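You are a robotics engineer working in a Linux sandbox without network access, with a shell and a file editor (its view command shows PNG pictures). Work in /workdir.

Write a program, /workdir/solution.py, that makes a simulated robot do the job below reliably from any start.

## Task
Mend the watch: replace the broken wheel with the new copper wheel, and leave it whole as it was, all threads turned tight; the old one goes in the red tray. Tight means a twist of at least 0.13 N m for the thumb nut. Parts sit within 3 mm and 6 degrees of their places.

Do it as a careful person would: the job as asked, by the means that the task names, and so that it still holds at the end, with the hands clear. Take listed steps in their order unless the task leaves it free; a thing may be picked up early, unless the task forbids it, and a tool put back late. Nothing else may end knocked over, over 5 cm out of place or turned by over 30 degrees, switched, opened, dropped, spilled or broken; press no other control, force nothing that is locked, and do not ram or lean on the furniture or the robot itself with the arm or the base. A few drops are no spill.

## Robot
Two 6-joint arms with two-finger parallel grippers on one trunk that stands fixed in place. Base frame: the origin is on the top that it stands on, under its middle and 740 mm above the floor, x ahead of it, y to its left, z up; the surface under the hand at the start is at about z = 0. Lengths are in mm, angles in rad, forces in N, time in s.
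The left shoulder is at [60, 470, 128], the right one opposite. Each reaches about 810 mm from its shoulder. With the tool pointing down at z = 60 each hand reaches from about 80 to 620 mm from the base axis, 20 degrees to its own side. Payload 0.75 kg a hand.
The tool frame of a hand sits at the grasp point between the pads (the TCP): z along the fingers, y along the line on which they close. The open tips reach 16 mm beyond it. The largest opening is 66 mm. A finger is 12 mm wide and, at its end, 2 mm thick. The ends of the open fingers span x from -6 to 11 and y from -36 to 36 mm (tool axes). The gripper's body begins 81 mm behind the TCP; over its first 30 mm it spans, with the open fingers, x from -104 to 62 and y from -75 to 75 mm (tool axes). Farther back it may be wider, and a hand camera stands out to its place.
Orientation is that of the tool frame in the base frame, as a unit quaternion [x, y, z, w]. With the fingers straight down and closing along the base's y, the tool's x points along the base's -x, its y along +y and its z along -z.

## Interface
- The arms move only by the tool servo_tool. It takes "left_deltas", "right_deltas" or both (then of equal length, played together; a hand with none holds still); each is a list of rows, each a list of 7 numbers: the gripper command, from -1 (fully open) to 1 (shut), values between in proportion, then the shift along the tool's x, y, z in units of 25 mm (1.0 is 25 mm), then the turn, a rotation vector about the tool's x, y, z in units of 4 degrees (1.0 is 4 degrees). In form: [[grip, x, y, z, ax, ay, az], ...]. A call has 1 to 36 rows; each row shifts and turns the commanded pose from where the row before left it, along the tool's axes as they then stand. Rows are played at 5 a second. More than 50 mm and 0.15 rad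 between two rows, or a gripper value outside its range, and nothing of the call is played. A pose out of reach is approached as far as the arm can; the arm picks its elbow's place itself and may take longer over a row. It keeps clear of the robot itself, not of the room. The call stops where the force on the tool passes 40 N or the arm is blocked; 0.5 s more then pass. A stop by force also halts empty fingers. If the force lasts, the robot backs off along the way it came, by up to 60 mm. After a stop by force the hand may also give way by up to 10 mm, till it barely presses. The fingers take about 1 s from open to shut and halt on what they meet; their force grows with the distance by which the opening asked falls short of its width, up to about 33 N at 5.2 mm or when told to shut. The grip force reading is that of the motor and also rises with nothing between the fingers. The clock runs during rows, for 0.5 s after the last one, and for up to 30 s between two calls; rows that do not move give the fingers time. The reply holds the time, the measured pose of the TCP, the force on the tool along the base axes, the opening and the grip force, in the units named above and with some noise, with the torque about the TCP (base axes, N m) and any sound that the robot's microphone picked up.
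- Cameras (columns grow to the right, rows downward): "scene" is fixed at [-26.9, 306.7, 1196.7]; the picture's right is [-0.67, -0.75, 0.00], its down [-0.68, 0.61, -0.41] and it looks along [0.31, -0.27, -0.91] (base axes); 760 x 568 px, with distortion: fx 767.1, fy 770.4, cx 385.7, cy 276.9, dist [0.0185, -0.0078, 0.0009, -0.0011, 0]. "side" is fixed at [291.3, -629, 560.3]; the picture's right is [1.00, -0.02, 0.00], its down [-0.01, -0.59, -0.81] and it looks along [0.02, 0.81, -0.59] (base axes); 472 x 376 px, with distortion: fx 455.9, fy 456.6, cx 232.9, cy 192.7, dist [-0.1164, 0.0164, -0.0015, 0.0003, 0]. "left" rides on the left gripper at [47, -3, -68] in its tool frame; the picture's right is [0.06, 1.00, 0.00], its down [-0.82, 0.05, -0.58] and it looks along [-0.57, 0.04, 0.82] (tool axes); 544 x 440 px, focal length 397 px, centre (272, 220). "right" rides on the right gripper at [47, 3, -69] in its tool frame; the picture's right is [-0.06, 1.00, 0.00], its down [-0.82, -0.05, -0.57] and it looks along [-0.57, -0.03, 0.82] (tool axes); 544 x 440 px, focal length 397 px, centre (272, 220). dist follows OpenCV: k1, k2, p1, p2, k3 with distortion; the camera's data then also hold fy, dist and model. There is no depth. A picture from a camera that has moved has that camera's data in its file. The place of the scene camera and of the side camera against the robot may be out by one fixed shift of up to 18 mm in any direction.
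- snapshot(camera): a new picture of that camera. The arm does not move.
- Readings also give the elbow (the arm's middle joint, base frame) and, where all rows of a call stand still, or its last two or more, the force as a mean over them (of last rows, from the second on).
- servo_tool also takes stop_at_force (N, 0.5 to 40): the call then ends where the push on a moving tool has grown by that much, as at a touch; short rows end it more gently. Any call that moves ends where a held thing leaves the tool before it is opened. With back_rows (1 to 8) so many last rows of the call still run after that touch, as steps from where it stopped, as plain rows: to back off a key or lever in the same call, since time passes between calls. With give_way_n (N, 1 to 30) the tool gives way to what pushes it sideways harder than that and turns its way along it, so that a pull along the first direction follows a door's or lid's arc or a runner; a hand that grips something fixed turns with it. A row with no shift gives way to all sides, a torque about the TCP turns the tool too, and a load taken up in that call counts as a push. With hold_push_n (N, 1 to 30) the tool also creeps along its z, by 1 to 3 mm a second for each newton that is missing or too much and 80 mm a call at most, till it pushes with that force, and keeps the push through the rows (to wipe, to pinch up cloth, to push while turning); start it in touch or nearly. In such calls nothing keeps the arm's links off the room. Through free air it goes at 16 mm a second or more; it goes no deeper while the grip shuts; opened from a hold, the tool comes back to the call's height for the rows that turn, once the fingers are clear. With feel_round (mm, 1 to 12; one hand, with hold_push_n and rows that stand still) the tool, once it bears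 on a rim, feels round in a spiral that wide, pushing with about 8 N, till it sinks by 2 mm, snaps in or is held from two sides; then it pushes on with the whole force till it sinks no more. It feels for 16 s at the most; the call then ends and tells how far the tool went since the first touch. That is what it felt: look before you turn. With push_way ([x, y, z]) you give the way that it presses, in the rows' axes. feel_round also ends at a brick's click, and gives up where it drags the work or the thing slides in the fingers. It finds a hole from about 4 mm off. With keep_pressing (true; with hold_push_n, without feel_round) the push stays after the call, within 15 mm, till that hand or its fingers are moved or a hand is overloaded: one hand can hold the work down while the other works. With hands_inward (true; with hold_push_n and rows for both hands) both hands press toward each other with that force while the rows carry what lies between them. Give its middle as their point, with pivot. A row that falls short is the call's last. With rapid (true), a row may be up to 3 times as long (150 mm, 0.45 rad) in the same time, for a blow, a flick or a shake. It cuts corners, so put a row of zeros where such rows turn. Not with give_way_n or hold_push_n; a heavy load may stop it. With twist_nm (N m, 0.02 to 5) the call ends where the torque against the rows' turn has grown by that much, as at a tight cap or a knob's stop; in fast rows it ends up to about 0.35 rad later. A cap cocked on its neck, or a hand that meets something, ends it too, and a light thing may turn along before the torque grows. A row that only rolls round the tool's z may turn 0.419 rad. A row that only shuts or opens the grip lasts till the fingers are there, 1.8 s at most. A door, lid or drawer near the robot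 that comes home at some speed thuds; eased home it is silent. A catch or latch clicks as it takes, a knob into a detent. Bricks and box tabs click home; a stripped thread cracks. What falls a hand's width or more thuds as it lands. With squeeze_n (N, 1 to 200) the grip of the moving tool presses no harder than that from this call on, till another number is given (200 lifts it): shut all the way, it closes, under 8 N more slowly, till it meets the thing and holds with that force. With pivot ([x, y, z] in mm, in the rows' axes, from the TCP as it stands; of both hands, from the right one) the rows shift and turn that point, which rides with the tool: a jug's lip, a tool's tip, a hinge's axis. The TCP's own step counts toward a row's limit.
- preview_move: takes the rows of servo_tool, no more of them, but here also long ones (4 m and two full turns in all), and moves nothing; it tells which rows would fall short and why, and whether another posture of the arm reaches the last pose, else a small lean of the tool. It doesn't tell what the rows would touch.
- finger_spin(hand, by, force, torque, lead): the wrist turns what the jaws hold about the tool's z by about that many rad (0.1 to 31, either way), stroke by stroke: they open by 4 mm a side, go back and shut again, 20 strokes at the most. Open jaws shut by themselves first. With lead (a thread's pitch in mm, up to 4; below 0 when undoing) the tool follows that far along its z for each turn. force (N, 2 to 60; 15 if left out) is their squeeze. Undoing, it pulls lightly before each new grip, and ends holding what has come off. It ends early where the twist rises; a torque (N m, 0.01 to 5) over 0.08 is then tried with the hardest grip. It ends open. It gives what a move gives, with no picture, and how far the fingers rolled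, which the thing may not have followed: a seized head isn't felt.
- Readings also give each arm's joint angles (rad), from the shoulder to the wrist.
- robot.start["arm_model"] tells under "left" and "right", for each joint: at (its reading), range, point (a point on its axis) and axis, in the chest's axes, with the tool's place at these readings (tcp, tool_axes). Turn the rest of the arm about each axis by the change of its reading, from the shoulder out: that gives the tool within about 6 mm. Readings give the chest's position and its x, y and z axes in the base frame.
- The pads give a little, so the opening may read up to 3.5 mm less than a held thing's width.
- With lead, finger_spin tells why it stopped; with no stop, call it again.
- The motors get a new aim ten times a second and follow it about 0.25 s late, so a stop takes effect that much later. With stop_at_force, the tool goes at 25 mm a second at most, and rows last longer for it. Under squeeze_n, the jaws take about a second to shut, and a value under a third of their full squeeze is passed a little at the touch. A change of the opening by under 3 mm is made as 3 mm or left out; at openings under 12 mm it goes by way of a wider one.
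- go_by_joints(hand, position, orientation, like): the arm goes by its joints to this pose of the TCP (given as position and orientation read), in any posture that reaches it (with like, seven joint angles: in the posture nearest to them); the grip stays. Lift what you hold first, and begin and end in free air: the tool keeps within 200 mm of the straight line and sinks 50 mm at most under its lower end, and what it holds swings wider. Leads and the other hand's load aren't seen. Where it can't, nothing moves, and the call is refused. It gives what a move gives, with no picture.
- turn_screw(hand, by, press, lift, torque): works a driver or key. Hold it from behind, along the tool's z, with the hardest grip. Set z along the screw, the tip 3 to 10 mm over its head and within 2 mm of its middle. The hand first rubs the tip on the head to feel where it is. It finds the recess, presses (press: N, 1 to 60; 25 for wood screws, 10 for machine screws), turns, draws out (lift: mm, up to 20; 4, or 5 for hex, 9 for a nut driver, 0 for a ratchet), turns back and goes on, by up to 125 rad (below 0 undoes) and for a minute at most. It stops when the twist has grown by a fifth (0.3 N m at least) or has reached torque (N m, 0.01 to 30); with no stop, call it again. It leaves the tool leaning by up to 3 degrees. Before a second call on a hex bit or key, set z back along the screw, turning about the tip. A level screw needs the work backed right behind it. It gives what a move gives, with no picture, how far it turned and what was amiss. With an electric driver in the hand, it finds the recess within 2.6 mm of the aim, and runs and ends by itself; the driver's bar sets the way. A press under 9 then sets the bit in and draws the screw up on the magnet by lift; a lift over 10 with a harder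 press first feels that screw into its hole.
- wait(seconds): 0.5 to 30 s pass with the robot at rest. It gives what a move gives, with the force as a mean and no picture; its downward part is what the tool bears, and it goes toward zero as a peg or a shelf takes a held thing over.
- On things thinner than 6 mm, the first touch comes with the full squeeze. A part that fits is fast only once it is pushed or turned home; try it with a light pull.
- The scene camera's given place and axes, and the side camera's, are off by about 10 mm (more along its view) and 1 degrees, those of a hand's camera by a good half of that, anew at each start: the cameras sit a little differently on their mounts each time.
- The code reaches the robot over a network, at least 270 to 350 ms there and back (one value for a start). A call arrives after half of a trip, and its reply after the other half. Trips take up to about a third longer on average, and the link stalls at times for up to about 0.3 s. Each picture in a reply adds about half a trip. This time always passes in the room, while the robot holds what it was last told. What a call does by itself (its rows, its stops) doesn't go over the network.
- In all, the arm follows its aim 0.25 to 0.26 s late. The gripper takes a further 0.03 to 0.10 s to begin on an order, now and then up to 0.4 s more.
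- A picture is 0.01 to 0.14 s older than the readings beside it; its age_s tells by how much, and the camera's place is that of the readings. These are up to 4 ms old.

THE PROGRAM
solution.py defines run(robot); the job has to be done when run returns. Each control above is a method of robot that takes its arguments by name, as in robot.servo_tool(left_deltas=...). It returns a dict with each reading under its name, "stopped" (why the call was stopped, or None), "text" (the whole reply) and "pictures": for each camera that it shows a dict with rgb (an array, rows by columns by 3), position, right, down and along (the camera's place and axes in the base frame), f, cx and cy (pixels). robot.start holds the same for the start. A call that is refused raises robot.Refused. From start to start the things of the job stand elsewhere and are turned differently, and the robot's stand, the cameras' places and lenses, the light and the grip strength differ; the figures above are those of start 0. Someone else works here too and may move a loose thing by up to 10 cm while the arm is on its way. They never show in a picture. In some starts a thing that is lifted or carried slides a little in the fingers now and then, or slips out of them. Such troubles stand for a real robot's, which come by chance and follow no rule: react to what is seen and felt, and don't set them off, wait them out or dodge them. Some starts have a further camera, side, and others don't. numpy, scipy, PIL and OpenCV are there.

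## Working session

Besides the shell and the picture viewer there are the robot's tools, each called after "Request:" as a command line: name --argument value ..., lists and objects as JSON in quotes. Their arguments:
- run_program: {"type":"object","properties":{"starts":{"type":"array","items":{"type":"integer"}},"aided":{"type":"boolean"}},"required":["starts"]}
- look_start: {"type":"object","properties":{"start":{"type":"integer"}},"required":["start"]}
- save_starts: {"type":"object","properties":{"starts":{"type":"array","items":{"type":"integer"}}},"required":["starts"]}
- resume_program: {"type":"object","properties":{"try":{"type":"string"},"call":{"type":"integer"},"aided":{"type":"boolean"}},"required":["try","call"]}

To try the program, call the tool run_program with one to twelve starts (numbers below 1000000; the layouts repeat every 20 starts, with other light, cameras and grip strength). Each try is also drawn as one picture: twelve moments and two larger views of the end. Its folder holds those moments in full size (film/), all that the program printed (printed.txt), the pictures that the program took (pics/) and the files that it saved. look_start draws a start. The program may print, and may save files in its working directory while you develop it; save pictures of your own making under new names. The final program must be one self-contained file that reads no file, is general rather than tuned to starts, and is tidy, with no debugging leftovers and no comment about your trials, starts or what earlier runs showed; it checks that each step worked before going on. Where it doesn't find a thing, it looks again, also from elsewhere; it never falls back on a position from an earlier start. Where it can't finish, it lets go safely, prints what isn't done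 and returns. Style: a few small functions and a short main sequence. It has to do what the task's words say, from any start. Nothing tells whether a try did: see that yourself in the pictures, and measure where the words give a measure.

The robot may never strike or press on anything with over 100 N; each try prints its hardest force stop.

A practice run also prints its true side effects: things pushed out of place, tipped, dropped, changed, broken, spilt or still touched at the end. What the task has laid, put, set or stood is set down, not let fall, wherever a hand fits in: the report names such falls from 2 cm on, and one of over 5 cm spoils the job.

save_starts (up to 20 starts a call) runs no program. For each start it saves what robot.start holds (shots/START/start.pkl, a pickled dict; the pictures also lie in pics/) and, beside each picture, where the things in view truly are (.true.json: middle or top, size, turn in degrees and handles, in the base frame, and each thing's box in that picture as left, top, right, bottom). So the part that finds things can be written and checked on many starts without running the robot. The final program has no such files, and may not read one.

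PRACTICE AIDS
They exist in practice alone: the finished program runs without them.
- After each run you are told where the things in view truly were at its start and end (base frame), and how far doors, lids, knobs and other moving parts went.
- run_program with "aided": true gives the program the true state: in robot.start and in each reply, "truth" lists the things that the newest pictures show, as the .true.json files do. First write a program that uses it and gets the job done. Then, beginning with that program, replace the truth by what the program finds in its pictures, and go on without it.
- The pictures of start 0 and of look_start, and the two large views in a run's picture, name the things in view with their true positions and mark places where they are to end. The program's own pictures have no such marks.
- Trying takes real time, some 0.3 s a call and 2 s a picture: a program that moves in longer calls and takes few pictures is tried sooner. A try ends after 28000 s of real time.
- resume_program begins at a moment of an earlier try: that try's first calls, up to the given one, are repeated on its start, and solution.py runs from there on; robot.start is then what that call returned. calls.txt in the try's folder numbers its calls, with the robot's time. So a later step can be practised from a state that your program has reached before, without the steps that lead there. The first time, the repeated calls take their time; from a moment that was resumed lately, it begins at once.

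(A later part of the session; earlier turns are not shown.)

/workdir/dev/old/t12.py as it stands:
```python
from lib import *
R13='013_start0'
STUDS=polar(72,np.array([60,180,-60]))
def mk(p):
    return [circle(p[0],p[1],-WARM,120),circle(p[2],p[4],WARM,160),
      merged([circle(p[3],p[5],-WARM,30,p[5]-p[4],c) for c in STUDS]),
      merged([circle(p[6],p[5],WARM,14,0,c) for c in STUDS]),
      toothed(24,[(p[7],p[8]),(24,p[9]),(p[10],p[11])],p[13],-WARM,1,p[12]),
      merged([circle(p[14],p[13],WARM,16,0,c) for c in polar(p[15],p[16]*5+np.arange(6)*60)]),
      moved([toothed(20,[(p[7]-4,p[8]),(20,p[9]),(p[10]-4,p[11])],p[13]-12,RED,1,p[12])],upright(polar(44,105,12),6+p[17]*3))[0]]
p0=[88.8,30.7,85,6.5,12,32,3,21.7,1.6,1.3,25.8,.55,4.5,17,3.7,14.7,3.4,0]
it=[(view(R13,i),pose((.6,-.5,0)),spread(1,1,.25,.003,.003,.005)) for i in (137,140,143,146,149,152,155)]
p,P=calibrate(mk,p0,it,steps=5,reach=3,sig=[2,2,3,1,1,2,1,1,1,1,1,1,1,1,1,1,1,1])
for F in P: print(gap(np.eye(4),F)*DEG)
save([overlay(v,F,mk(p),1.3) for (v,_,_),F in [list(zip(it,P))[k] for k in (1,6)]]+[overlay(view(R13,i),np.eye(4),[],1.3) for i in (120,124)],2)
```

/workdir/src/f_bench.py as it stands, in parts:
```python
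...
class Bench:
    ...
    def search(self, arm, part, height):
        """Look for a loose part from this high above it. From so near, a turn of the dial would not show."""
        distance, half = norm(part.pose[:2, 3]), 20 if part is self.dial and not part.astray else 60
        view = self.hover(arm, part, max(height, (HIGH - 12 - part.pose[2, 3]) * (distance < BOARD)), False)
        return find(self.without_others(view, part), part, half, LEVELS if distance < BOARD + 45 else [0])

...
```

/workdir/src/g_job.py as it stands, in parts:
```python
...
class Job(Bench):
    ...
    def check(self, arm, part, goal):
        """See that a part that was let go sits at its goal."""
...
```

Request:
run_program --starts '[500,501,502,503,504,505,506,507,508,509,510,511]'

```text
start 500: the program ran to its end; ended at 1585 s after 672 calls; force stops 0; side effects: none; picture: runs/026_start500/film.png
truly, at the start (base frame, mm): brass centre wheel middle [318.0, 60.0, 27.0], turned -90.0 degrees; copper wheel middle [145.0, -134.0, 9.0], turned -156.0 degrees; small steel wheel middle [298.0, 25.0, 21.0], turned 71.0 degrees; dial ring middle [318.0, 60.0, 36.0], turned -90.0 degrees; short hour hand middle [309.0, 44.0, 46.0], turned 150.0 degrees; long minute hand middle [343.0, 60.0, 56.0], turned -90.0 degrees; thumb nut middle [354.0, -2.0, 45.0], turned -90.0 degrees; thumb nut middle [354.0, 122.0, 45.0], turned -90.0 degrees; thumb nut middle [246.0, 60.0, 45.0], turned -90.0 degrees; centre cap middle [318.0, 60.0, 68.0], turned -90.0 degrees; broken wheel middle [307.0, 103.0, 21.0], turned -66.0 degrees; watch scrap top [321.0, -151.0, 4.0], turned 2.0 degrees; red tray middle [321.0, -151.0, 10.0], turned 2.0 degrees; watch case middle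 [358.0, 60.0, 38.0], turned -90.0 degrees; leaflet middle [621.0, 91.0, 133.0], turned -87.0 degrees; green plug middle [407.0, 518.0, 6.0], turned -90.0 degrees
truly, at the end (base frame, mm): brass centre wheel middle [317.0, 60.0, 27.0], turned -90.0 degrees; copper wheel middle [306.0, 102.0, 21.0], turned 132.0 degrees; small steel wheel middle [297.0, 25.0, 21.0], turned 71.0 degrees; dial ring middle [318.0, 59.0, 36.0], turned -91.0 degrees; short hour hand middle [308.0, 43.0, 46.0], turned 151.0 degrees; long minute hand middle [342.0, 59.0, 56.0], turned -91.0 degrees; thumb nut middle [353.0, -3.0, 45.0], turned 142.0 degrees; thumb nut middle [354.0, 122.0, 45.0], turned 28.0 degrees; thumb nut middle [245.0, 60.0, 45.0], turned 160.0 degrees; centre cap middle [317.0, 60.0, 68.0], turned -90.0 degrees; broken wheel middle [324.0, -150.0, 13.0], turned 11.0 degrees; watch scrap top [322.0, -150.0, 4.0], turned 3.0 degrees; green lead middle [286.0, 540.0, 2.0]; green plug middle [407.0, 518.0, 6.0], turned -90.0 degrees; green plug middle [407.0, 562.0, 6.0], turned -90.0 degrees; red tray middle [322.0, -150.0, 10.0], turned 3.0 degrees

start 501: the program ran to its end; ended at 1701 s after 689 calls; force stops 0; side effects: none; picture: runs/026_start501/film.png
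truly, at the start (base frame, mm): brass centre wheel middle [318.0, -40.0, 27.0], turned -90.0 degrees; copper wheel middle [295.0, -345.0, 9.0], turned -26.0 degrees; small steel wheel middle [298.0, -75.0, 21.0], turned 71.0 degrees; dial ring middle [318.0, -40.0, 36.0], turned -90.0 degrees; short hour hand middle [309.0, -56.0, 46.0], turned 150.0 degrees; long minute hand middle [343.0, -40.0, 56.0], turned -90.0 degrees; thumb nut middle [354.0, -102.0, 45.0], turned -90.0 degrees; thumb nut middle [354.0, 22.0, 45.0], turned -90.0 degrees; thumb nut middle [246.0, -40.0, 45.0], turned -90.0 degrees; centre cap middle [318.0, -40.0, 68.0], turned -90.0 degrees; broken wheel middle [307.0, 3.0, 21.0], turned -66.0 degrees; watch scrap top [342.0, -245.0, 4.0], turned 4.0 degrees; red tray middle [342.0, -245.0, 10.0], turned 4.0 degrees; watch case middle [358.0, -40.0, 38.0], turned -90.0 degrees; leaflet middle [615.0, -66.0, 133.0], turned -88.0 degrees
truly, at the end (base frame, mm): brass centre wheel middle [318.0, -40.0, 27.0], turned -90.0 degrees; copper wheel middle [307.0, 3.0, 21.0], turned -102.0 degrees; small steel wheel middle [298.0, -74.0, 21.0], turned 71.0 degrees; dial ring middle [318.0, -40.0, 36.0], turned -90.0 degrees; short hour hand middle [309.0, -56.0, 46.0], turned 150.0 degrees; long minute hand middle [343.0, -40.0, 56.0], turned -90.0 degrees; thumb nut middle [354.0, -102.0, 45.0], turned 161.0 degrees; thumb nut middle [354.0, 22.0, 45.0], turned 22.0 degrees; thumb nut middle [246.0, -40.0, 45.0], turned 35.0 degrees; centre cap middle [318.0, -40.0, 68.0], turned -91.0 degrees; broken wheel middle [348.0, -243.0, 13.0], turned 10.0 degrees; watch scrap top [344.0, -243.0, 4.0], turned 5.0 degrees; red tray middle [344.0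, -243.0, 10.0], turned 5.0 degrees

start 502: the program ran to its end; ended at 1719 s after 710 calls; force stops 0; side effects: none; picture: runs/026_start502/film.png
truly, at the start (base frame, mm): brass centre wheel middle [368.0, 10.0, 27.0], turned -90.0 degrees; copper wheel middle [278.0, -196.0, 9.0], turned 112.0 degrees; small steel wheel middle [348.0, -25.0, 21.0], turned 71.0 degrees; dial ring middle [368.0, 10.0, 36.0], turned -90.0 degrees; short hour hand middle [359.0, -6.0, 46.0], turned 150.0 degrees; long minute hand middle [393.0, 10.0, 56.0], turned -90.0 degrees; thumb nut middle [404.0, -52.0, 45.0], turned -90.0 degrees; thumb nut middle [404.0, 72.0, 45.0], turned -90.0 degrees; thumb nut middle [296.0, 10.0, 45.0], turned -90.0 degrees; centre cap middle [368.0, 10.0, 68.0], turned -90.0 degrees; broken wheel middle [357.0, 53.0, 21.0], turned -66.0 degrees; watch scrap top [437.0, -167.0, 4.0], turned 30.0 degrees; watch case middle [408.0, 10.0, 38.0], turned -90.0 degrees; red tray middle [437.0, -167.0, 10.0], turned 30.0 degrees; leaflet middle [656.0, -17.0, 133.0], turned -90.0 degrees; green plug middle [457.0, 468.0, 6.0], turned -90.0 degrees
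truly, at the end (base frame, mm): brass centre wheel middle [368.0, 9.0, 27.0], turned -90.0 degrees; copper wheel middle [356.0, 51.0, 21.0], turned 43.0 degrees; small steel wheel middle [348.0, -26.0, 21.0], turned 72.0 degrees; dial ring middle [368.0, 9.0, 36.0], turned -90.0 degrees; short hour hand middle [359.0, -7.0, 46.0], turned 150.0 degrees; long minute hand middle [393.0, 9.0, 56.0], turned -90.0 degrees; thumb nut middle [405.0, -53.0, 45.0], turned 166.0 degrees; thumb nut middle [404.0, 72.0, 45.0], turned 15.0 degrees; thumb nut middle [296.0, 8.0, 45.0], turned 134.0 degrees; centre cap middle [368.0, 9.0, 68.0], turned -90.0 degrees; broken wheel middle [439.0, -166.0, 13.0], turned 13.0 degrees; watch scrap top [438.0, -166.0, 4.0], turned 30.0 degrees; green lead middle [336.0, 575.0, 2.0]; green plug middle [457.0, 468.0, 6.0], turned -90.0 degrees; green plug middle [457.0, 512.0, 6.0], turned -90.0 degrees; green plug middle [457.0, 553.0, 6.0], turned -90.0 degrees

start 503: the program ran to its end; ended at 1647 s after 700 calls; force stops 0; side effects: none; picture: runs/026_start503/film.png
truly, at the start (base frame, mm): brass centre wheel middle [318.0, -40.0, 27.0], turned -90.0 degrees; copper wheel middle [292.0, -183.0, 9.0], turned -106.0 degrees; small steel wheel middle [298.0, -75.0, 21.0], turned 71.0 degrees; dial ring middle [318.0, -40.0, 36.0], turned -90.0 degrees; short hour hand middle [309.0, -56.0, 46.0], turned 150.0 degrees; long minute hand middle [343.0, -40.0, 56.0], turned -90.0 degrees; thumb nut middle [354.0, -102.0, 45.0], turned -90.0 degrees; thumb nut middle [354.0, 22.0, 45.0], turned -90.0 degrees; thumb nut middle [246.0, -40.0, 45.0], turned -90.0 degrees; centre cap middle [318.0, -40.0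, 68.0], turned -90.0 degrees; broken wheel middle [307.0, 3.0, 21.0], turned -66.0 degrees; watch scrap top [243.0, -328.0, 4.0], turned -168.0 degrees; watch case middle [358.0, -40.0, 38.0], turned -90.0 degrees; red tray middle [243.0, -328.0, 10.0], turned -168.0 degrees; leaflet middle [625.0, -24.0, 133.0], turned -87.0 degrees; green lead middle [286.0, 440.0, 2.0]
truly, at the end (base frame, mm): brass centre wheel middle [318.0, -40.0, 27.0], turned -91.0 degrees; copper wheel middle [307.0, 2.0, 21.0], turned 168.0 degrees; small steel wheel middle [298.0, -76.0, 21.0], turned 72.0 degrees; dial ring middle [318.0, -41.0, 36.0], turned -90.0 degrees; short hour hand middle [309.0, -57.0, 46.0], turned 150.0 degrees; long minute hand middle [343.0, -41.0, 56.0], turned -90.0 degrees; thumb nut middle [355.0, -103.0, 45.0], turned 172.0 degrees; thumb nut middle [354.0, 22.0, 45.0], turned 21.0 degrees; thumb nut middle [246.0, -41.0, 45.0], turned 31.0 degrees; centre cap middle [318.0, -41.0, 68.0], turned -90.0 degrees; broken wheel middle [250.0, -326.0, 13.0], turned 11.0 degrees; watch scrap top [245.0, -327.0, 4.0], turned -168.0 degrees; green lead middle [286.0, 440.0, 2.0]; red tray middle [245.0, -327.0, 10.0], turned -168.0 degrees

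start 504: the program ran to its end; ended at 1729 s after 722 calls; force stops 0; side effects: none; picture: runs/026_start504/film.png
truly, at the start (base frame, mm): brass centre wheel middle [368.0, 60.0, 27.0], turned -90.0 degrees; copper wheel middle [270.0, -157.0, 9.0], turned -91.0 degrees; small steel wheel middle [348.0, 25.0, 21.0], turned 71.0 degrees; dial ring middle [368.0, 60.0, 36.0], turned -90.0 degrees; short hour hand middle [359.0, 44.0, 46.0], turned 150.0 degrees; long minute hand middle [393.0, 60.0, 56.0], turned -90.0 degrees; thumb nut middle [404.0, -2.0, 45.0], turned -90.0 degrees; thumb nut middle [404.0, 123.0, 45.0], turned -90.0 degrees; thumb nut middle [296.0, 60.0, 45.0], turned -90.0 degrees; centre cap middle [368.0, 60.0, 68.0], turned -90.0 degrees; broken wheel middle [357.0, 103.0, 21.0], turned -66.0 degrees; watch scrap top [404.0, -121.0, 4.0], turned 68.0 degrees; watch case middle [408.0, 60.0, 38.0], turned -90.0 degrees; red tray middle [404.0, -121.0, 10.0], turned 68.0 degrees; leaflet middle [670.0, 55.0, 133.0], turned -93.0 degrees
truly, at the end (base frame, mm): brass centre wheel middle [368.0, 59.0, 27.0], turned -90.0 degrees; copper wheel middle [356.0, 102.0, 21.0], turned -174.0 degrees; small steel wheel middle [348.0, 25.0, 21.0], turned 71.0 degrees; dial ring middle [368.0, 59.0, 36.0], turned -90.0 degrees; short hour hand middle [358.0, 43.0, 46.0], turned 149.0 degrees; long minute hand middle [393.0, 59.0, 56.0], turned -91.0 degrees; thumb nut middle [404.0, -3.0, 45.0], turned -26.0 degrees; thumb nut middle [404.0, 122.0, 45.0], turned 29.0 degrees; thumb nut middle [296.0, 59.0, 45.0], turned 162.0 degrees; centre cap middle [368.0, 59.0, 68.0], turned -91.0 degrees; broken wheel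 middle [411.0, -119.0, 13.0], turned 16.0 degrees; watch scrap top [407.0, -118.0, 4.0], turned 69.0 degrees; red tray middle [407.0, -118.0, 10.0], turned 69.0 degrees

start 505: the program ran to its end; ended at 1618 s after 678 calls; force stops 0; side effects: none; picture: runs/026_start505/film.png
truly, at the start (base frame, mm): brass centre wheel middle [318.0, 60.0, 27.0], turned -90.0 degrees; copper wheel middle [175.0, -114.0, 9.0], turned -162.0 degrees; small steel wheel middle [298.0, 25.0, 21.0], turned 71.0 degrees; dial ring middle [318.0, 60.0, 36.0], turned -90.0 degrees; short hour hand middle [309.0, 44.0, 46.0], turned 150.0 degrees; long minute hand middle [343.0, 60.0, 56.0], turned -90.0 degrees; thumb nut middle [354.0, -2.0, 45.0], turned -90.0 degrees; thumb nut middle [354.0, 122.0, 45.0], turned -90.0 degrees; thumb nut middle [246.0, 60.0, 45.0], turned -90.0 degrees; centre cap middle [318.0, 60.0, 68.0], turned -90.0 degrees; broken wheel middle [307.0, 103.0, 21.0], turned -66.0 degrees; watch scrap top [378.0, -240.0, 4.0], turned -90.0 degrees; watch case middle [358.0, 60.0, 38.0], turned -90.0 degrees; red tray middle [378.0, -240.0, 10.0], turned -90.0 degrees; leaflet middle [624.0, -31.0, 133.0], turned -87.0 degrees
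truly, at the end (base frame, mm): brass centre wheel middle [317.0, 60.0, 27.0], turned -90.0 degrees; copper wheel middle [306.0, 103.0, 21.0], turned 132.0 degrees; small steel wheel middle [297.0, 26.0, 21.0], turned 71.0 degrees; dial ring middle [318.0, 60.0, 36.0], turned -91.0 degrees; short hour hand middle [308.0, 44.0, 46.0], turned 151.0 degrees; long minute hand middle [342.0, 60.0, 56.0], turned -91.0 degrees; thumb nut middle [353.0, -3.0, 45.0], turned -104.0 degrees; thumb nut middle [354.0, 122.0, 45.0], turned 0.0 degrees; thumb nut middle [245.0, 60.0, 45.0], turned 148.0 degrees; centre cap middle [317.0, 60.0, 68.0], turned -90.0 degrees; broken wheel middle [382.0, -240.0, 13.0], turned 12.0 degrees; watch scrap top [379.0, -239.0, 4.0], turned -90.0 degrees; red tray middle [379.0, -239.0, 10.0], turned -90.0 degrees

start 506: the program ran to its end; ended at 1784 s after 718 calls; force stops 0; side effects: none; picture: runs/026_start506/film.png
truly, at the start (base frame, mm): brass centre wheel middle [368.0, 60.0, 27.0], turned -90.0 degrees; copper wheel middle [331.0, -104.0, 9.0], turned -159.0 degrees; small steel wheel middle [348.0, 25.0, 21.0], turned 71.0 degrees; dial ring middle [368.0, 60.0, 36.0], turned -90.0 degrees; short hour hand middle [359.0, 44.0, 46.0], turned 150.0 degrees; long minute hand middle [393.0, 60.0, 56.0], turned -90.0 degrees; thumb nut middle [404.0, -2.0, 45.0], turned -90.0 degrees; thumb nut middle [404.0, 123.0, 45.0], turned -90.0 degrees; thumb nut middle [296.0, 60.0, 45.0], turned -90.0 degrees; centre cap middle [368.0, 60.0, 68.0], turned -90.0 degrees; broken wheel middle [357.0, 103.0, 21.0], turned -66.0 degrees; watch scrap top [455.0, -103.0, 4.0], turned 171.0 degrees; red tray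 middle [455.0, -103.0, 10.0], turned 171.0 degrees; watch case middle [408.0, 60.0, 38.0], turned -90.0 degrees; leaflet middle [654.0, 1.0, 133.0], turned -89.0 degrees
truly, at the end (base frame, mm): brass centre wheel middle [367.0, 61.0, 27.0], turned -93.0 degrees; copper wheel middle [356.0, 104.0, 21.0], turned 132.0 degrees; small steel wheel middle [347.0, 27.0, 21.0], turned 70.0 degrees; dial ring middle [367.0, 61.0, 36.0], turned -91.0 degrees; short hour hand middle [357.0, 45.0, 46.0], turned 147.0 degrees; long minute hand middle [392.0, 59.0, 56.0], turned -93.0 degrees; thumb nut middle [402.0, -2.0, 45.0], turned -90.0 degrees; thumb nut middle [404.0, 123.0, 45.0], turned 20.0 degrees; thumb nut middle [295.0, 62.0, 45.0], turned 139.0 degrees; centre cap middle [367.0, 61.0, 68.0], turned -92.0 degrees; broken wheel middle [459.0, -103.0, 13.0], turned 12.0 degrees; watch scrap top [456.0, -101.0, 4.0], turned 171.0 degrees; watch case middle [407.0, 60.0, 38.0], turned -91.0 degrees; red tray middle [456.0, -101.0, 10.0], turned 171.0 degrees

start 507: the program ran to its end; ended at 1822 s after 763 calls; force stops 0; side effects: none; picture: runs/026_start507/film.png
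truly, at the start (base frame, mm): brass centre wheel middle [318.0, 60.0, 27.0], turned -90.0 degrees; copper wheel middle [171.0, -212.0, 9.0], turned 27.0 degrees; small steel wheel middle [298.0, 25.0, 21.0], turned 71.0 degrees; dial ring middle [318.0, 60.0, 36.0], turned -90.0 degrees; short hour hand middle [309.0, 44.0, 46.0], turned 150.0 degrees; long minute hand middle [343.0, 60.0, 56.0], turned -90.0 degrees; thumb nut middle [354.0, -2.0, 45.0], turned -90.0 degrees; thumb nut middle [354.0, 122.0, 45.0], turned -90.0 degrees; thumb nut middle [246.0, 60.0, 45.0], turned -90.0 degrees; centre cap middle [318.0, 60.0, 68.0], turned -90.0 degrees; broken wheel middle [307.0, 103.0, 21.0], turned -66.0 degrees; watch scrap top [281.0, -163.0, 4.0], turned -133.0 degrees; red tray middle [281.0, -163.0, 10.0], turned -133.0 degrees; watch case middle [358.0, 60.0, 38.0], turned -90.0 degrees; leaflet middle [607.0, 109.0, 133.0], turned -88.0 degrees
truly, at the end (base frame, mm): brass centre wheel middle [318.0, 59.0, 27.0], turned -91.0 degrees; copper wheel middle [307.0, 102.0, 21.0], turned -49.0 degrees; small steel wheel middle [298.0, 24.0, 21.0], turned 70.0 degrees; dial ring middle [318.0, 59.0, 36.0], turned -90.0 degrees; short hour hand middle [309.0, 43.0, 46.0], turned 152.0 degrees; long minute hand middle [343.0, 59.0, 56.0], turned -90.0 degrees; thumb nut middle [354.0, -3.0, 45.0], turned -109.0 degrees; thumb nut middle [354.0, 121.0, 45.0], turned 18.0 degrees; thumb nut middle [246.0, 59.0, 45.0], turned 162.0 degrees; centre cap middle [318.0, 59.0, 68.0], turned -90.0 degrees; broken wheel middle [284.0, -163.0, 13.0], turned 11.0 degrees; watch scrap top [282.0, -161.0, 4.0], turned -133.0 degrees; red tray middle [282.0, -161.0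, 10.0], turned -133.0 degrees

start 508: the program ran to its end; ended at 1653 s after 681 calls; force stops 0; side effects: none; picture: runs/026_start508/film.png
truly, at the start (base frame, mm): brass centre wheel middle [368.0, 10.0, 27.0], turned -90.0 degrees; copper wheel middle [385.0, -121.0, 9.0], turned 9.0 degrees; small steel wheel middle [348.0, -25.0, 21.0], turned 71.0 degrees; dial ring middle [368.0, 10.0, 36.0], turned -90.0 degrees; short hour hand middle [359.0, -6.0, 46.0], turned 150.0 degrees; long minute hand middle [393.0, 10.0, 56.0], turned -90.0 degrees; thumb nut middle [404.0, -52.0, 45.0], turned -90.0 degrees; thumb nut middle [404.0, 72.0, 45.0], turned -90.0 degrees; thumb nut middle [296.0, 10.0, 45.0], turned -90.0 degrees; centre cap middle [368.0, 10.0, 68.0], turned -90.0 degrees; broken wheel middle [357.0, 53.0, 21.0], turned -66.0 degrees; watch scrap top [340.0, -261.0, 4.0], turned -173.0 degrees; red tray middle [340.0, -261.0, 10.0], turned -173.0 degrees; watch case middle [408.0, 10.0, 38.0], turned -90.0 degrees; leaflet middle [675.0, 92.0, 133.0], turned -87.0 degrees
truly, at the end (base frame, mm): brass centre wheel middle [368.0, 9.0, 27.0], turned -90.0 degrees; copper wheel middle [356.0, 51.0, 21.0], turned -66.0 degrees; small steel wheel middle [348.0, -26.0, 21.0], turned 71.0 degrees; dial ring middle [368.0, 8.0, 36.0], turned -90.0 degrees; short hour hand middle [359.0, -7.0, 46.0], turned 150.0 degrees; long minute hand middle [393.0, 9.0, 56.0], turned -90.0 degrees; thumb nut middle [404.0, -53.0, 45.0], turned 165.0 degrees; thumb nut middle [404.0, 71.0, 45.0], turned 17.0 degrees; thumb nut middle [296.0, 8.0, 45.0], turned 155.0 degrees; centre cap middle [368.0, 9.0, 68.0], turned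 -90.0 degrees; broken wheel middle [346.0, -259.0, 13.0], turned 11.0 degrees; watch scrap top [342.0, -260.0, 4.0], turned -173.0 degrees; green lead middle [336.0, 490.0, 2.0]; green lead middle [336.0, 575.0, 2.0]; green plug middle [457.0, 468.0, 6.0], turned -90.0 degrees; green plug middle [457.0, 512.0, 6.0], turned -90.0 degrees

start 509: the program ran to its end; ended at 1673 s after 693 calls; force stops 0; side effects: none; picture: runs/026_start509/film.png
truly, at the start (base frame, mm): brass centre wheel middle [318.0, -40.0, 27.0], turned -90.0 degrees; copper wheel middle [167.0, -148.0, 9.0], turned -21.0 degrees; small steel wheel middle [298.0, -75.0, 21.0], turned 71.0 degrees; dial ring middle [318.0, -40.0, 36.0], turned -90.0 degrees; short hour hand middle [309.0, -56.0, 46.0], turned 150.0 degrees; long minute hand middle [343.0, -40.0, 56.0], turned -90.0 degrees; thumb nut middle [354.0, -102.0, 45.0], turned -90.0 degrees; thumb nut middle [354.0, 22.0, 45.0], turned -90.0 degrees; thumb nut middle [246.0, -40.0, 45.0], turned -90.0 degrees; centre cap middle [318.0, -40.0, 68.0], turned -90.0 degrees; broken wheel middle [307.0, 3.0, 21.0], turned -66.0 degrees; watch scrap top [322.0, -250.0, 4.0], turned 95.0 degrees; red tray middle [322.0, -250.0, 10.0], turned 95.0 degrees; watch case middle [358.0, -40.0, 38.0], turned -90.0 degrees; leaflet middle [611.0, -72.0, 133.0], turned -93.0 degrees; green plug middle [407.0, 418.0, 6.0], turned -90.0 degrees
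truly, at the end (base frame, mm): brass centre wheel middle [318.0, -40.0, 27.0], turned -89.0 degrees; copper wheel middle [307.0, 3.0, 21.0], turned -102.0 degrees; small steel wheel middle [299.0, -75.0, 21.0], turned 72.0 degrees; dial ring middle [318.0, -40.0, 36.0], turned -90.0 degrees; short hour hand middle [309.0, -56.0, 46.0], turned 150.0 degrees; long minute hand middle [343.0, -40.0, 56.0], turned -90.0 degrees; thumb nut middle [355.0, -102.0, 45.0], turned 174.0 degrees; thumb nut middle [354.0, 23.0, 45.0], turned 22.0 degrees; thumb nut middle [246.0, -40.0, 45.0], turned 17.0 degrees; centre cap middle [318.0, -40.0, 68.0], turned -89.0 degrees; broken wheel middle [328.0, -249.0, 13.0], turned 10.0 degrees; watch scrap top [323.0, -249.0, 4.0], turned 95.0 degrees; green lead middle [286.0, 440.0, 2.0]; green lead middle [286.0, 525.0, 2.0]; green plug middle [407.0, 462.0, 6.0], turned -90.0 degrees; green plug middle [407.0, 503.0, 6.0], turned -90.0 degrees

start 510: the program ran to its end; ended at 1554 s after 670 calls; force stops 0; side effects: none; picture: runs/026_start510/film.png
truly, at the start (base frame, mm): brass centre wheel middle [318.0, 10.0, 27.0], turned -90.0 degrees; copper wheel middle [369.0, -126.0, 9.0], turned 108.0 degrees; small steel wheel middle [298.0, -25.0, 21.0], turned 71.0 degrees; dial ring middle [318.0, 10.0, 36.0], turned -90.0 degrees; short hour hand middle [309.0, -6.0, 46.0], turned 150.0 degrees; long minute hand middle [343.0, 10.0, 56.0], turned -90.0 degrees; thumb nut middle [354.0, -52.0, 45.0], turned -90.0 degrees; thumb nut middle [354.0, 72.0, 45.0], turned -90.0 degrees; thumb nut middle [246.0, 10.0, 45.0], turned -90.0 degrees; centre cap middle [318.0, 10.0, 68.0], turned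 -90.0 degrees; broken wheel middle [307.0, 53.0, 21.0], turned -66.0 degrees; watch scrap top [378.0, -290.0, 4.0], turned -90.0 degrees; watch case middle [358.0, 10.0, 38.0], turned -90.0 degrees; red tray middle [378.0, -290.0, 10.0], turned -90.0 degrees; leaflet middle [617.0, 79.0, 133.0], turned -88.0 degrees; green lead middle [286.0, 490.0, 2.0]
truly, at the end (base frame, mm): brass centre wheel middle [318.0, 9.0, 27.0], turned -90.0 degrees; copper wheel middle [307.0, 52.0, 21.0], turned 41.0 degrees; small steel wheel middle [298.0, -25.0, 21.0], turned 71.0 degrees; dial ring middle [318.0, 10.0, 36.0], turned -90.0 degrees; short hour hand middle [308.0, -7.0, 46.0], turned 150.0 degrees; long minute hand middle [343.0, 9.0, 56.0], turned -90.0 degrees; thumb nut middle [354.0, -53.0, 45.0], turned 164.0 degrees; thumb nut middle [354.0, 72.0, 45.0], turned 14.0 degrees; thumb nut middle [246.0, 9.0, 45.0], turned 117.0 degrees; centre cap middle [318.0, 9.0, 68.0], turned -90.0 degrees; broken wheel middle [383.0, -289.0, 13.0], turned 11.0 degrees; watch scrap top [379.0, -289.0, 4.0], turned -90.0 degrees; green lead middle [286.0, 490.0, 2.0]; red tray middle [379.0, -289.0, 10.0], turned -90.0 degrees

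start 511: the program ran to its end; ended at 1737 s after 739 calls; force stops 0; side effects: none; picture: runs/026_start511/film.png
truly, at the start (base frame, mm): brass centre wheel middle [318.0, 60.0, 27.0], turned -90.0 degrees; copper wheel middle [386.0, -75.0, 9.0], turned 96.0 degrees; small steel wheel middle [298.0, 25.0, 21.0], turned 71.0 degrees; dial ring middle [318.0, 60.0, 36.0], turned -90.0 degrees; short hour hand middle [309.0, 44.0, 46.0], turned 150.0 degrees; long minute hand middle [343.0, 60.0, 56.0], turned -90.0 degrees; thumb nut middle [354.0, -2.0, 45.0], turned -90.0 degrees; thumb nut middle [354.0, 122.0, 45.0], turned -90.0 degrees; thumb nut middle [246.0, 60.0, 45.0], turned -90.0 degrees; centre cap middle [318.0, 60.0, 68.0], turned -90.0 degrees; broken wheel middle [307.0, 103.0, 21.0], turned -66.0 degrees; watch scrap top [287.0, -215.0, 4.0], turned -104.0 degrees; red tray middle [287.0, -215.0, 10.0], turned -104.0 degrees; watch case middle [358.0, 60.0, 38.0], turned -90.0 degrees; leaflet middle [608.0, -21.0, 133.0], turned -90.0 degrees; green plug middle [407.0, 518.0, 6.0], turned -90.0 degrees
truly, at the end (base frame, mm): brass centre wheel middle [319.0, 60.0, 27.0], turned -92.0 degrees; copper wheel middle [308.0, 103.0, 21.0], turned 23.0 degrees; small steel wheel middle [298.0, 25.0, 21.0], turned 71.0 degrees; dial ring middle [319.0, 60.0, 36.0], turned -91.0 degrees; short hour hand middle [310.0, 43.0, 46.0], turned 151.0 degrees; long minute hand middle [344.0, 59.0, 56.0], turned -91.0 degrees; thumb nut middle [355.0, -3.0, 45.0], turned 141.0 degrees; thumb nut middle [355.0, 122.0, 45.0], turned 32.0 degrees; thumb nut middle [247.0, 60.0, 45.0], turned 147.0 degrees; centre cap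 middle [319.0, 60.0, 68.0], turned -91.0 degrees; broken wheel middle [295.0, -213.0, 13.0], turned 17.0 degrees; watch scrap top [290.0, -212.0, 4.0], turned -103.0 degrees; green lead middle [286.0, 540.0, 2.0]; green plug middle [407.0, 518.0, 6.0], turned -90.0 degrees; green plug middle [407.0, 562.0, 6.0], turned -90.0 degrees; green plug middle [407.0, 603.0, 6.0], turned -90.0 degrees
Trouble: the dial slipped out of the fingers
```

```bash
cd /workdir; cp solution.py dev/old/solution_026_clean.py; cp -r src dev/old/src_026; for d in runs/026_*; do echo $d $(cat $d/printed.txt | tr '\n' ';'); done; ls runs/026_start506; head -5 runs/026_start506/calls.txt | cut -c1-300
```

```text
runs/026_start500
runs/026_start501
runs/026_start502
runs/026_start503
runs/026_start504
runs/026_start505
runs/026_start506
runs/026_start507
runs/026_start508
runs/026_start509
runs/026_start510
runs/026_start511 Trouble: the dial slipped out of the fingers;
calls.txt
film
film.png
pics
printed.txt
solution.py
1 1.0 s go_by_joints
2 2.1 s go_by_joints
3 4.6 s servo_tool
4 7.7 s servo_tool
5 8.2 s snapshot
```

View /workdir/runs/026_start506/film.png

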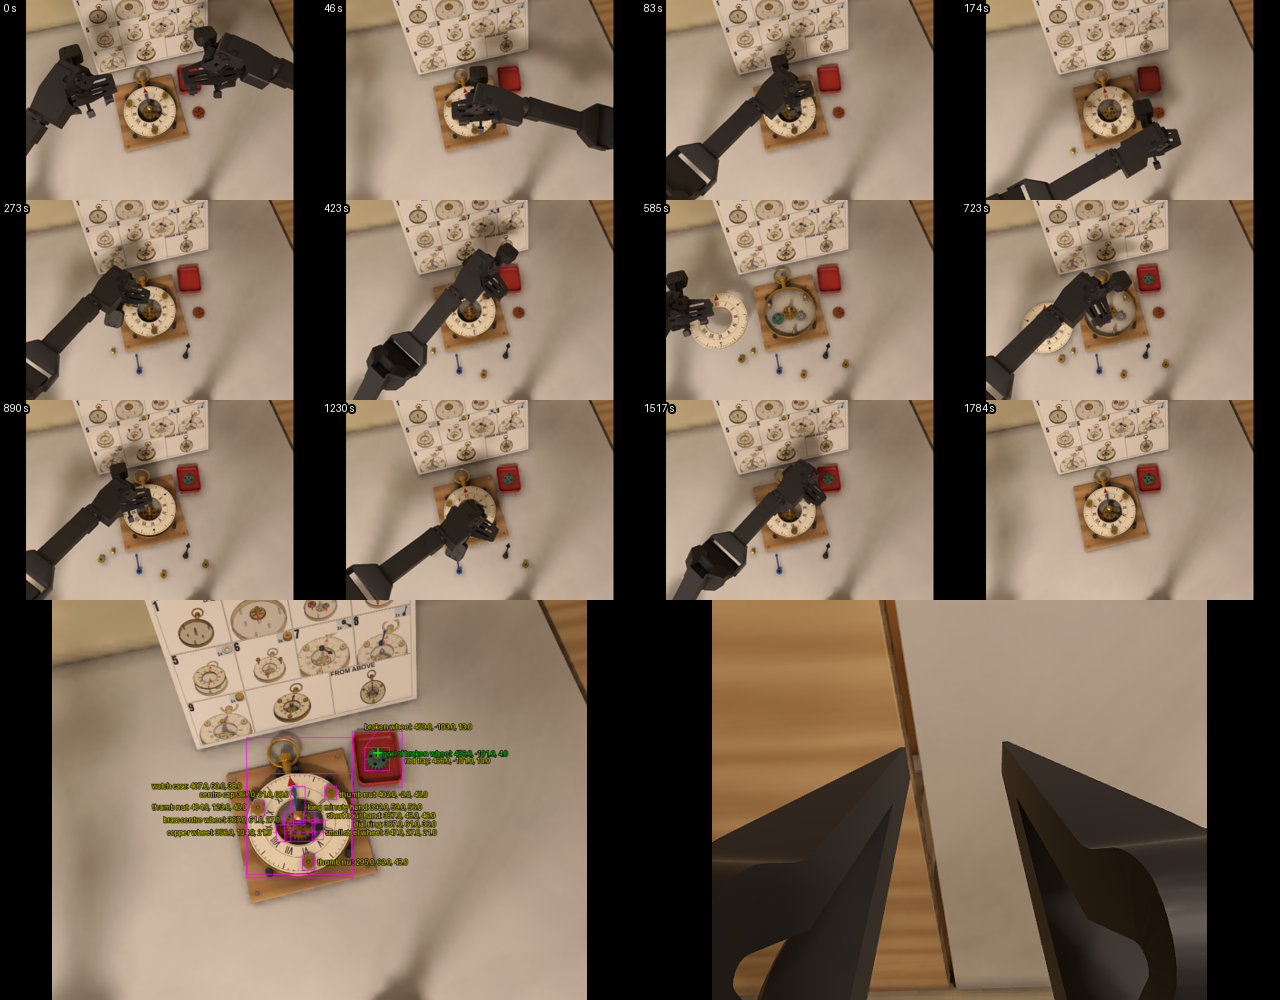

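```bash
cd /workdir; cat > dev/t41.py <<'E'
import re,glob,numpy as np
rows=[]
for f in sorted(glob.glob('/workdir/runs/02[345]_*/out.txt')):
    L=open(f).read().split('\n'); step=None; h0=None; seq=[]
    for l in L:
        m=re.match(r'=== STEP (\d+)',l)
        if m: step=int(m[1]); h0=None; seq=[]
        if step not in (11,12,13): continue
        m=re.search(r'roll<(stroke|withstands).* y(-?\d+) l.*Tz (\S+) o (\S+)(.*)',l)
        if m:
            r=re.search(r'row (\d+)',m[5])
            seq.append((m[1][0], int(r[1]) if r else None))
        m=re.search(r'= check.*TRUE \[([^\]]*)\] h(-?\d+)',l)
        if m:
            z=float(m[1].split()[2]); h=int(m[2])
            if z>44: h0=h; seq=[]
            elif h0 is not None:
                rows.append((((h0-h)+180)%360-180,f.split('/')[-2],step,z,' '.join(a+(str(b) if b else '') for a,b in seq)))
rows.sort()
print(len(rows),np.percentile([r[0] for r in rows],[0,5,25,50,75,95,100]))
for r in rows[:14]+rows[len(rows)//2-2:len(rows)//2+2]+rows[-8:]: print(*r)
E
python3 dev/t41.py; grep -ln "twist_nm\|torque" dev/*.py dev/old/*.py 2>/dev/null | head -20; ls runs | cut -c1-3 | uniq -c | tr '\n' ' '
```

```text
68 [12.   13.35 16.75 28.5  31.   38.9  79.  ]
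12 024_start313 11 40.0 s s s s s s s17 w6 w5
13 024_start318 11 40.0 s s s s s s s17 w7 w6
13 024_start318 13 40.0 s s s s s s s18 w11 w10
13 025_start404 13 40.0 s s s s s s s18 w11 w11
14 025_start424 11 40.0 s s s s s s s18 w7 w7
15 024_start313 13 40.0 s s s s s s s17 w7 w5
15 024_start318 12 40.0 s s s s s s s17 w7 w7
15 025_start411 12 40.0 s s s s s s s16 w16 w8
15 025_start416 12 40.0 s s s s s s s18 w10 w7
15 025_start417 12 40.0 s s s s s s s16 w13 w13
15 025_start418 13 40.0 s s s s s s s19 w16 w5
16 024_start304 11 40.0 s s s s s s s17 w22 w5
16 024_start306 11 40.0 s s s s s s s17 w11 w12
16 024_start313 12 40.0 s s s s s s s16 w12 w16
28 025_start403 11 40.0 s s s s s s s17 w6 w5
28 025_start408 13 40.0 s s s s s s s19 w15 w14
29 024_start319 12 40.0 s s s s s s s19 w13 w12
29 024_start319 13 40.0 s s s s s s s19 w15 w15
33 025_start403 13 40.0 s s s s s s s20 w5 w6
33 025_start412 12 40.0 s s s s s s s19 w6 w6
33 025_start426 12 40.0 s s s s s s s19 w10 w10
35 024_start309 13 40.0 s s s s s s s18 w6 w6
41 025_start419 12 40.0 s s s s s s s19 w9 w7
46 025_start408 12 40.0 s s s s s s s19 w12 w12
64 025_start406 13 40.0 s s s s s s s19 w s5 w5 w5
79 025_start424 13 40.0 s s s s s s s20 w10 w s5 s5 w5 w6
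dev/harness.py
dev/t12.py
dev/t3.py
dev/old/an1.py
dev/old/an3.py
dev/old/base0.py
dev/old/clean_022.py
dev/old/devlog.py
dev/old/e8.py
dev/old/solution_026_clean.py
      1 002       2 003       4 004       2 005       1 006       1 007       1 008       1 009       1 010       1 011       1 012       1 013      12 014       2 015       1 016      10 017       1 018       1 019       8 020       6 021      12 022      12 023      12 024      12 025      12 026 
```

```bash
cd /workdir; ls dev dev/old | tr '\n' ' '; echo; cat dev/old/e8.py | head -70; echo ------; cat dev/t12.py | head -30; for r in runs/00* runs/01[0-3]*; do echo $r $(wc -l < $r/calls.txt) $(grep -c twist_nm $r/solution.py) $(grep -c finger_spin $r/solution.py); done
```

```text
dev: crop.py ctl.py ed.py f.sh g.npy harness.py lib.py margins.py mk.py mounts.pkl old poses.pkl sets.py sheet.py t1.py t10.py t11.py t12.py t13.py t14.py t15.py t16.py t17.py t18.py t19.py t2.py t20.py t21.py t22.py t23.py t24.py t25.py t26.py t27.py t28.py t29.py t3.py t30.py t31.py t32.py t33.py t34.py t35.py t36.py t37.py t38.py t39.py t4.py t40.py t41.py t5.py t6.py t7.py t8.py t9.py tr.sh x_drop.py x_far.py x_short.py  dev/old: an1.py an2.py an3.py an4.py base0.py clean_022.py core.py devlog.py e1.py e10.py e11.py e2.py e3.py e4.py e5.py e6.py e7.py e8.py e9.py kin.py mk.py solution_026_clean.py src_017 src_022 src_023 src_024 src_025 src_026 t1.py t10.py t11.py t12.py t13.py t2.py t3.py t4.py t5.py t6.py t7.py t8.py t9.py tools.py v0.py x_common.py 
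def nut(robot): return [t for t in truth(robot, 'thumb nut') if t[0][1] > 100]
def main(robot):
    L, R = restore(robot, BLOB, Arm, Arm); a = L
    P = polar(72, 60)
    a.go(at(P, 66, -90, 0)); sight_dial(a)
    a.settle(at(P, 62, -90, 0)); sight_dial(a)
    a.settle(at(P, 48.5, -90, 0), tries=2); a.set_opening(0); rep(a, 'grip'); sight_dial(a)
    hold = inv(a.tool) @ upright(P + 46 * UP); print('hold', hold[:3, 3])
    for d in ((0, 0), (1, 0), (0, 1.6), (-2.2, 0), (0, -2.8), (0, 0)):
        a.glide(raised(a.tool, 9), free=False)
        a.settle(upright(P + [*d, 53]) @ inv(hold), .4); print(d, 'part', (a.tool @ hold)[:3, 3] - P, nut(robot))
        a.glide(upright(P + [*d, 44]) @ inv(hold), free=False); print('    part', (a.tool @ hold)[:3, 3] - P, nut(robot)); rep(a)
    a.look()
    base = upright(P + [0, 0, 44]) @ inv(hold)
    for k in range(8):
        a.set_opening(33); 
        a.roll(2.9)
        a.set_opening(0, squeeze_n=10); rep(a, 'grip')
        ok = a.roll(-2.9, twist_nm=0.08); rep(a, 'turn'); print(nut(robot))
        a.play([raised(a.command, -0.9)])
        if not ok: break
    a.set_opening(33); a.roll(2.0); a.set_opening(0, squeeze_n=200); rep(a, 'hard')
    for k in range(14):
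        a.play([a.command @ pose(turn=UP * .015)] * 1); rep(a, 'tw %.3f' % (a.inverse(a.command, a.joints) - a.joints)[5]); print(nut(robot))
    for k in range(6):
        a.play([a.command @ pose(turn=UP * .1)] * 1); rep(a, 'tw %.3f' % (a.inverse(a.command, a.joints) - a.joints)[5]); print(nut(robot))
    a.set_opening(33); a.glide(raised(a.tool, 20)); a.look()
------
from lib import *
class R: pass
d=load('017_start6'); r=R(); r.start=d['start']
a=Arm(r,'left')
cmd=None
np.set_printoptions(precision=0)
for i,e in enumerate(d['log'][:236]):
    if e['name']=='go_by_joints' and e['kw']['hand']=='left':
        cmd=pose(e['kw']['position'],Rotation.from_quat(e['kw']['orientation']).as_matrix())
    elif e['name']=='servo_tool' and 'left_deltas' in e['kw']:
        cs=[]
        for row in e['kw']['left_deltas']:
            cmd=cmd@pose(np.array(row[1:4])*25,np.radians(np.array(row[4:])*4)); cs.append(cmd)
        a.note(e['r'])
        if i>=207:
            F=np.r_[e['r']['left_contact_force'],np.array(e['r']['left_wrist_torque'])*1000]
            J=a.forward(a.joints,True)[1]
            print(i,e['tag'][:12],'q',a.joints*1000,'lead',(a.inverse(cs[-2 if len(cs)>1 else 0],a.joints)-a.joints)[:5]*1000,'end',(a.inverse(cmd,a.joints)-a.joints)[:5]*1000,'tau',(J.T@F)[:5]/100)
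runs/002_start0 74 0 0
runs/003_start0 111 0 0
runs/003_start7 111 0 0
runs/004_start0 3 0 0
runs/004_start11 3 0 0
runs/004_start5 3 0 0
runs/004_start7 3 0 0
runs/005_start0 47 0 0
runs/005_start7 47 0 0
runs/006_start0 31 0 0
runs/007_start0 77 0 0
runs/008_start0 37 0 0
runs/009_start0 94 0 1
runs/010_start0 173 0 0
runs/011_start0 280 1 0
runs/012_start0 320 0 0
runs/013_start0 329 0 0
```

```bash
cd /workdir; grep -A1 -E "^(turn|hard|tw )" runs/011_start0/printed.txt | grep -v '^--' | cut -c1-220 | tail -60
```

```text
(no output)
```

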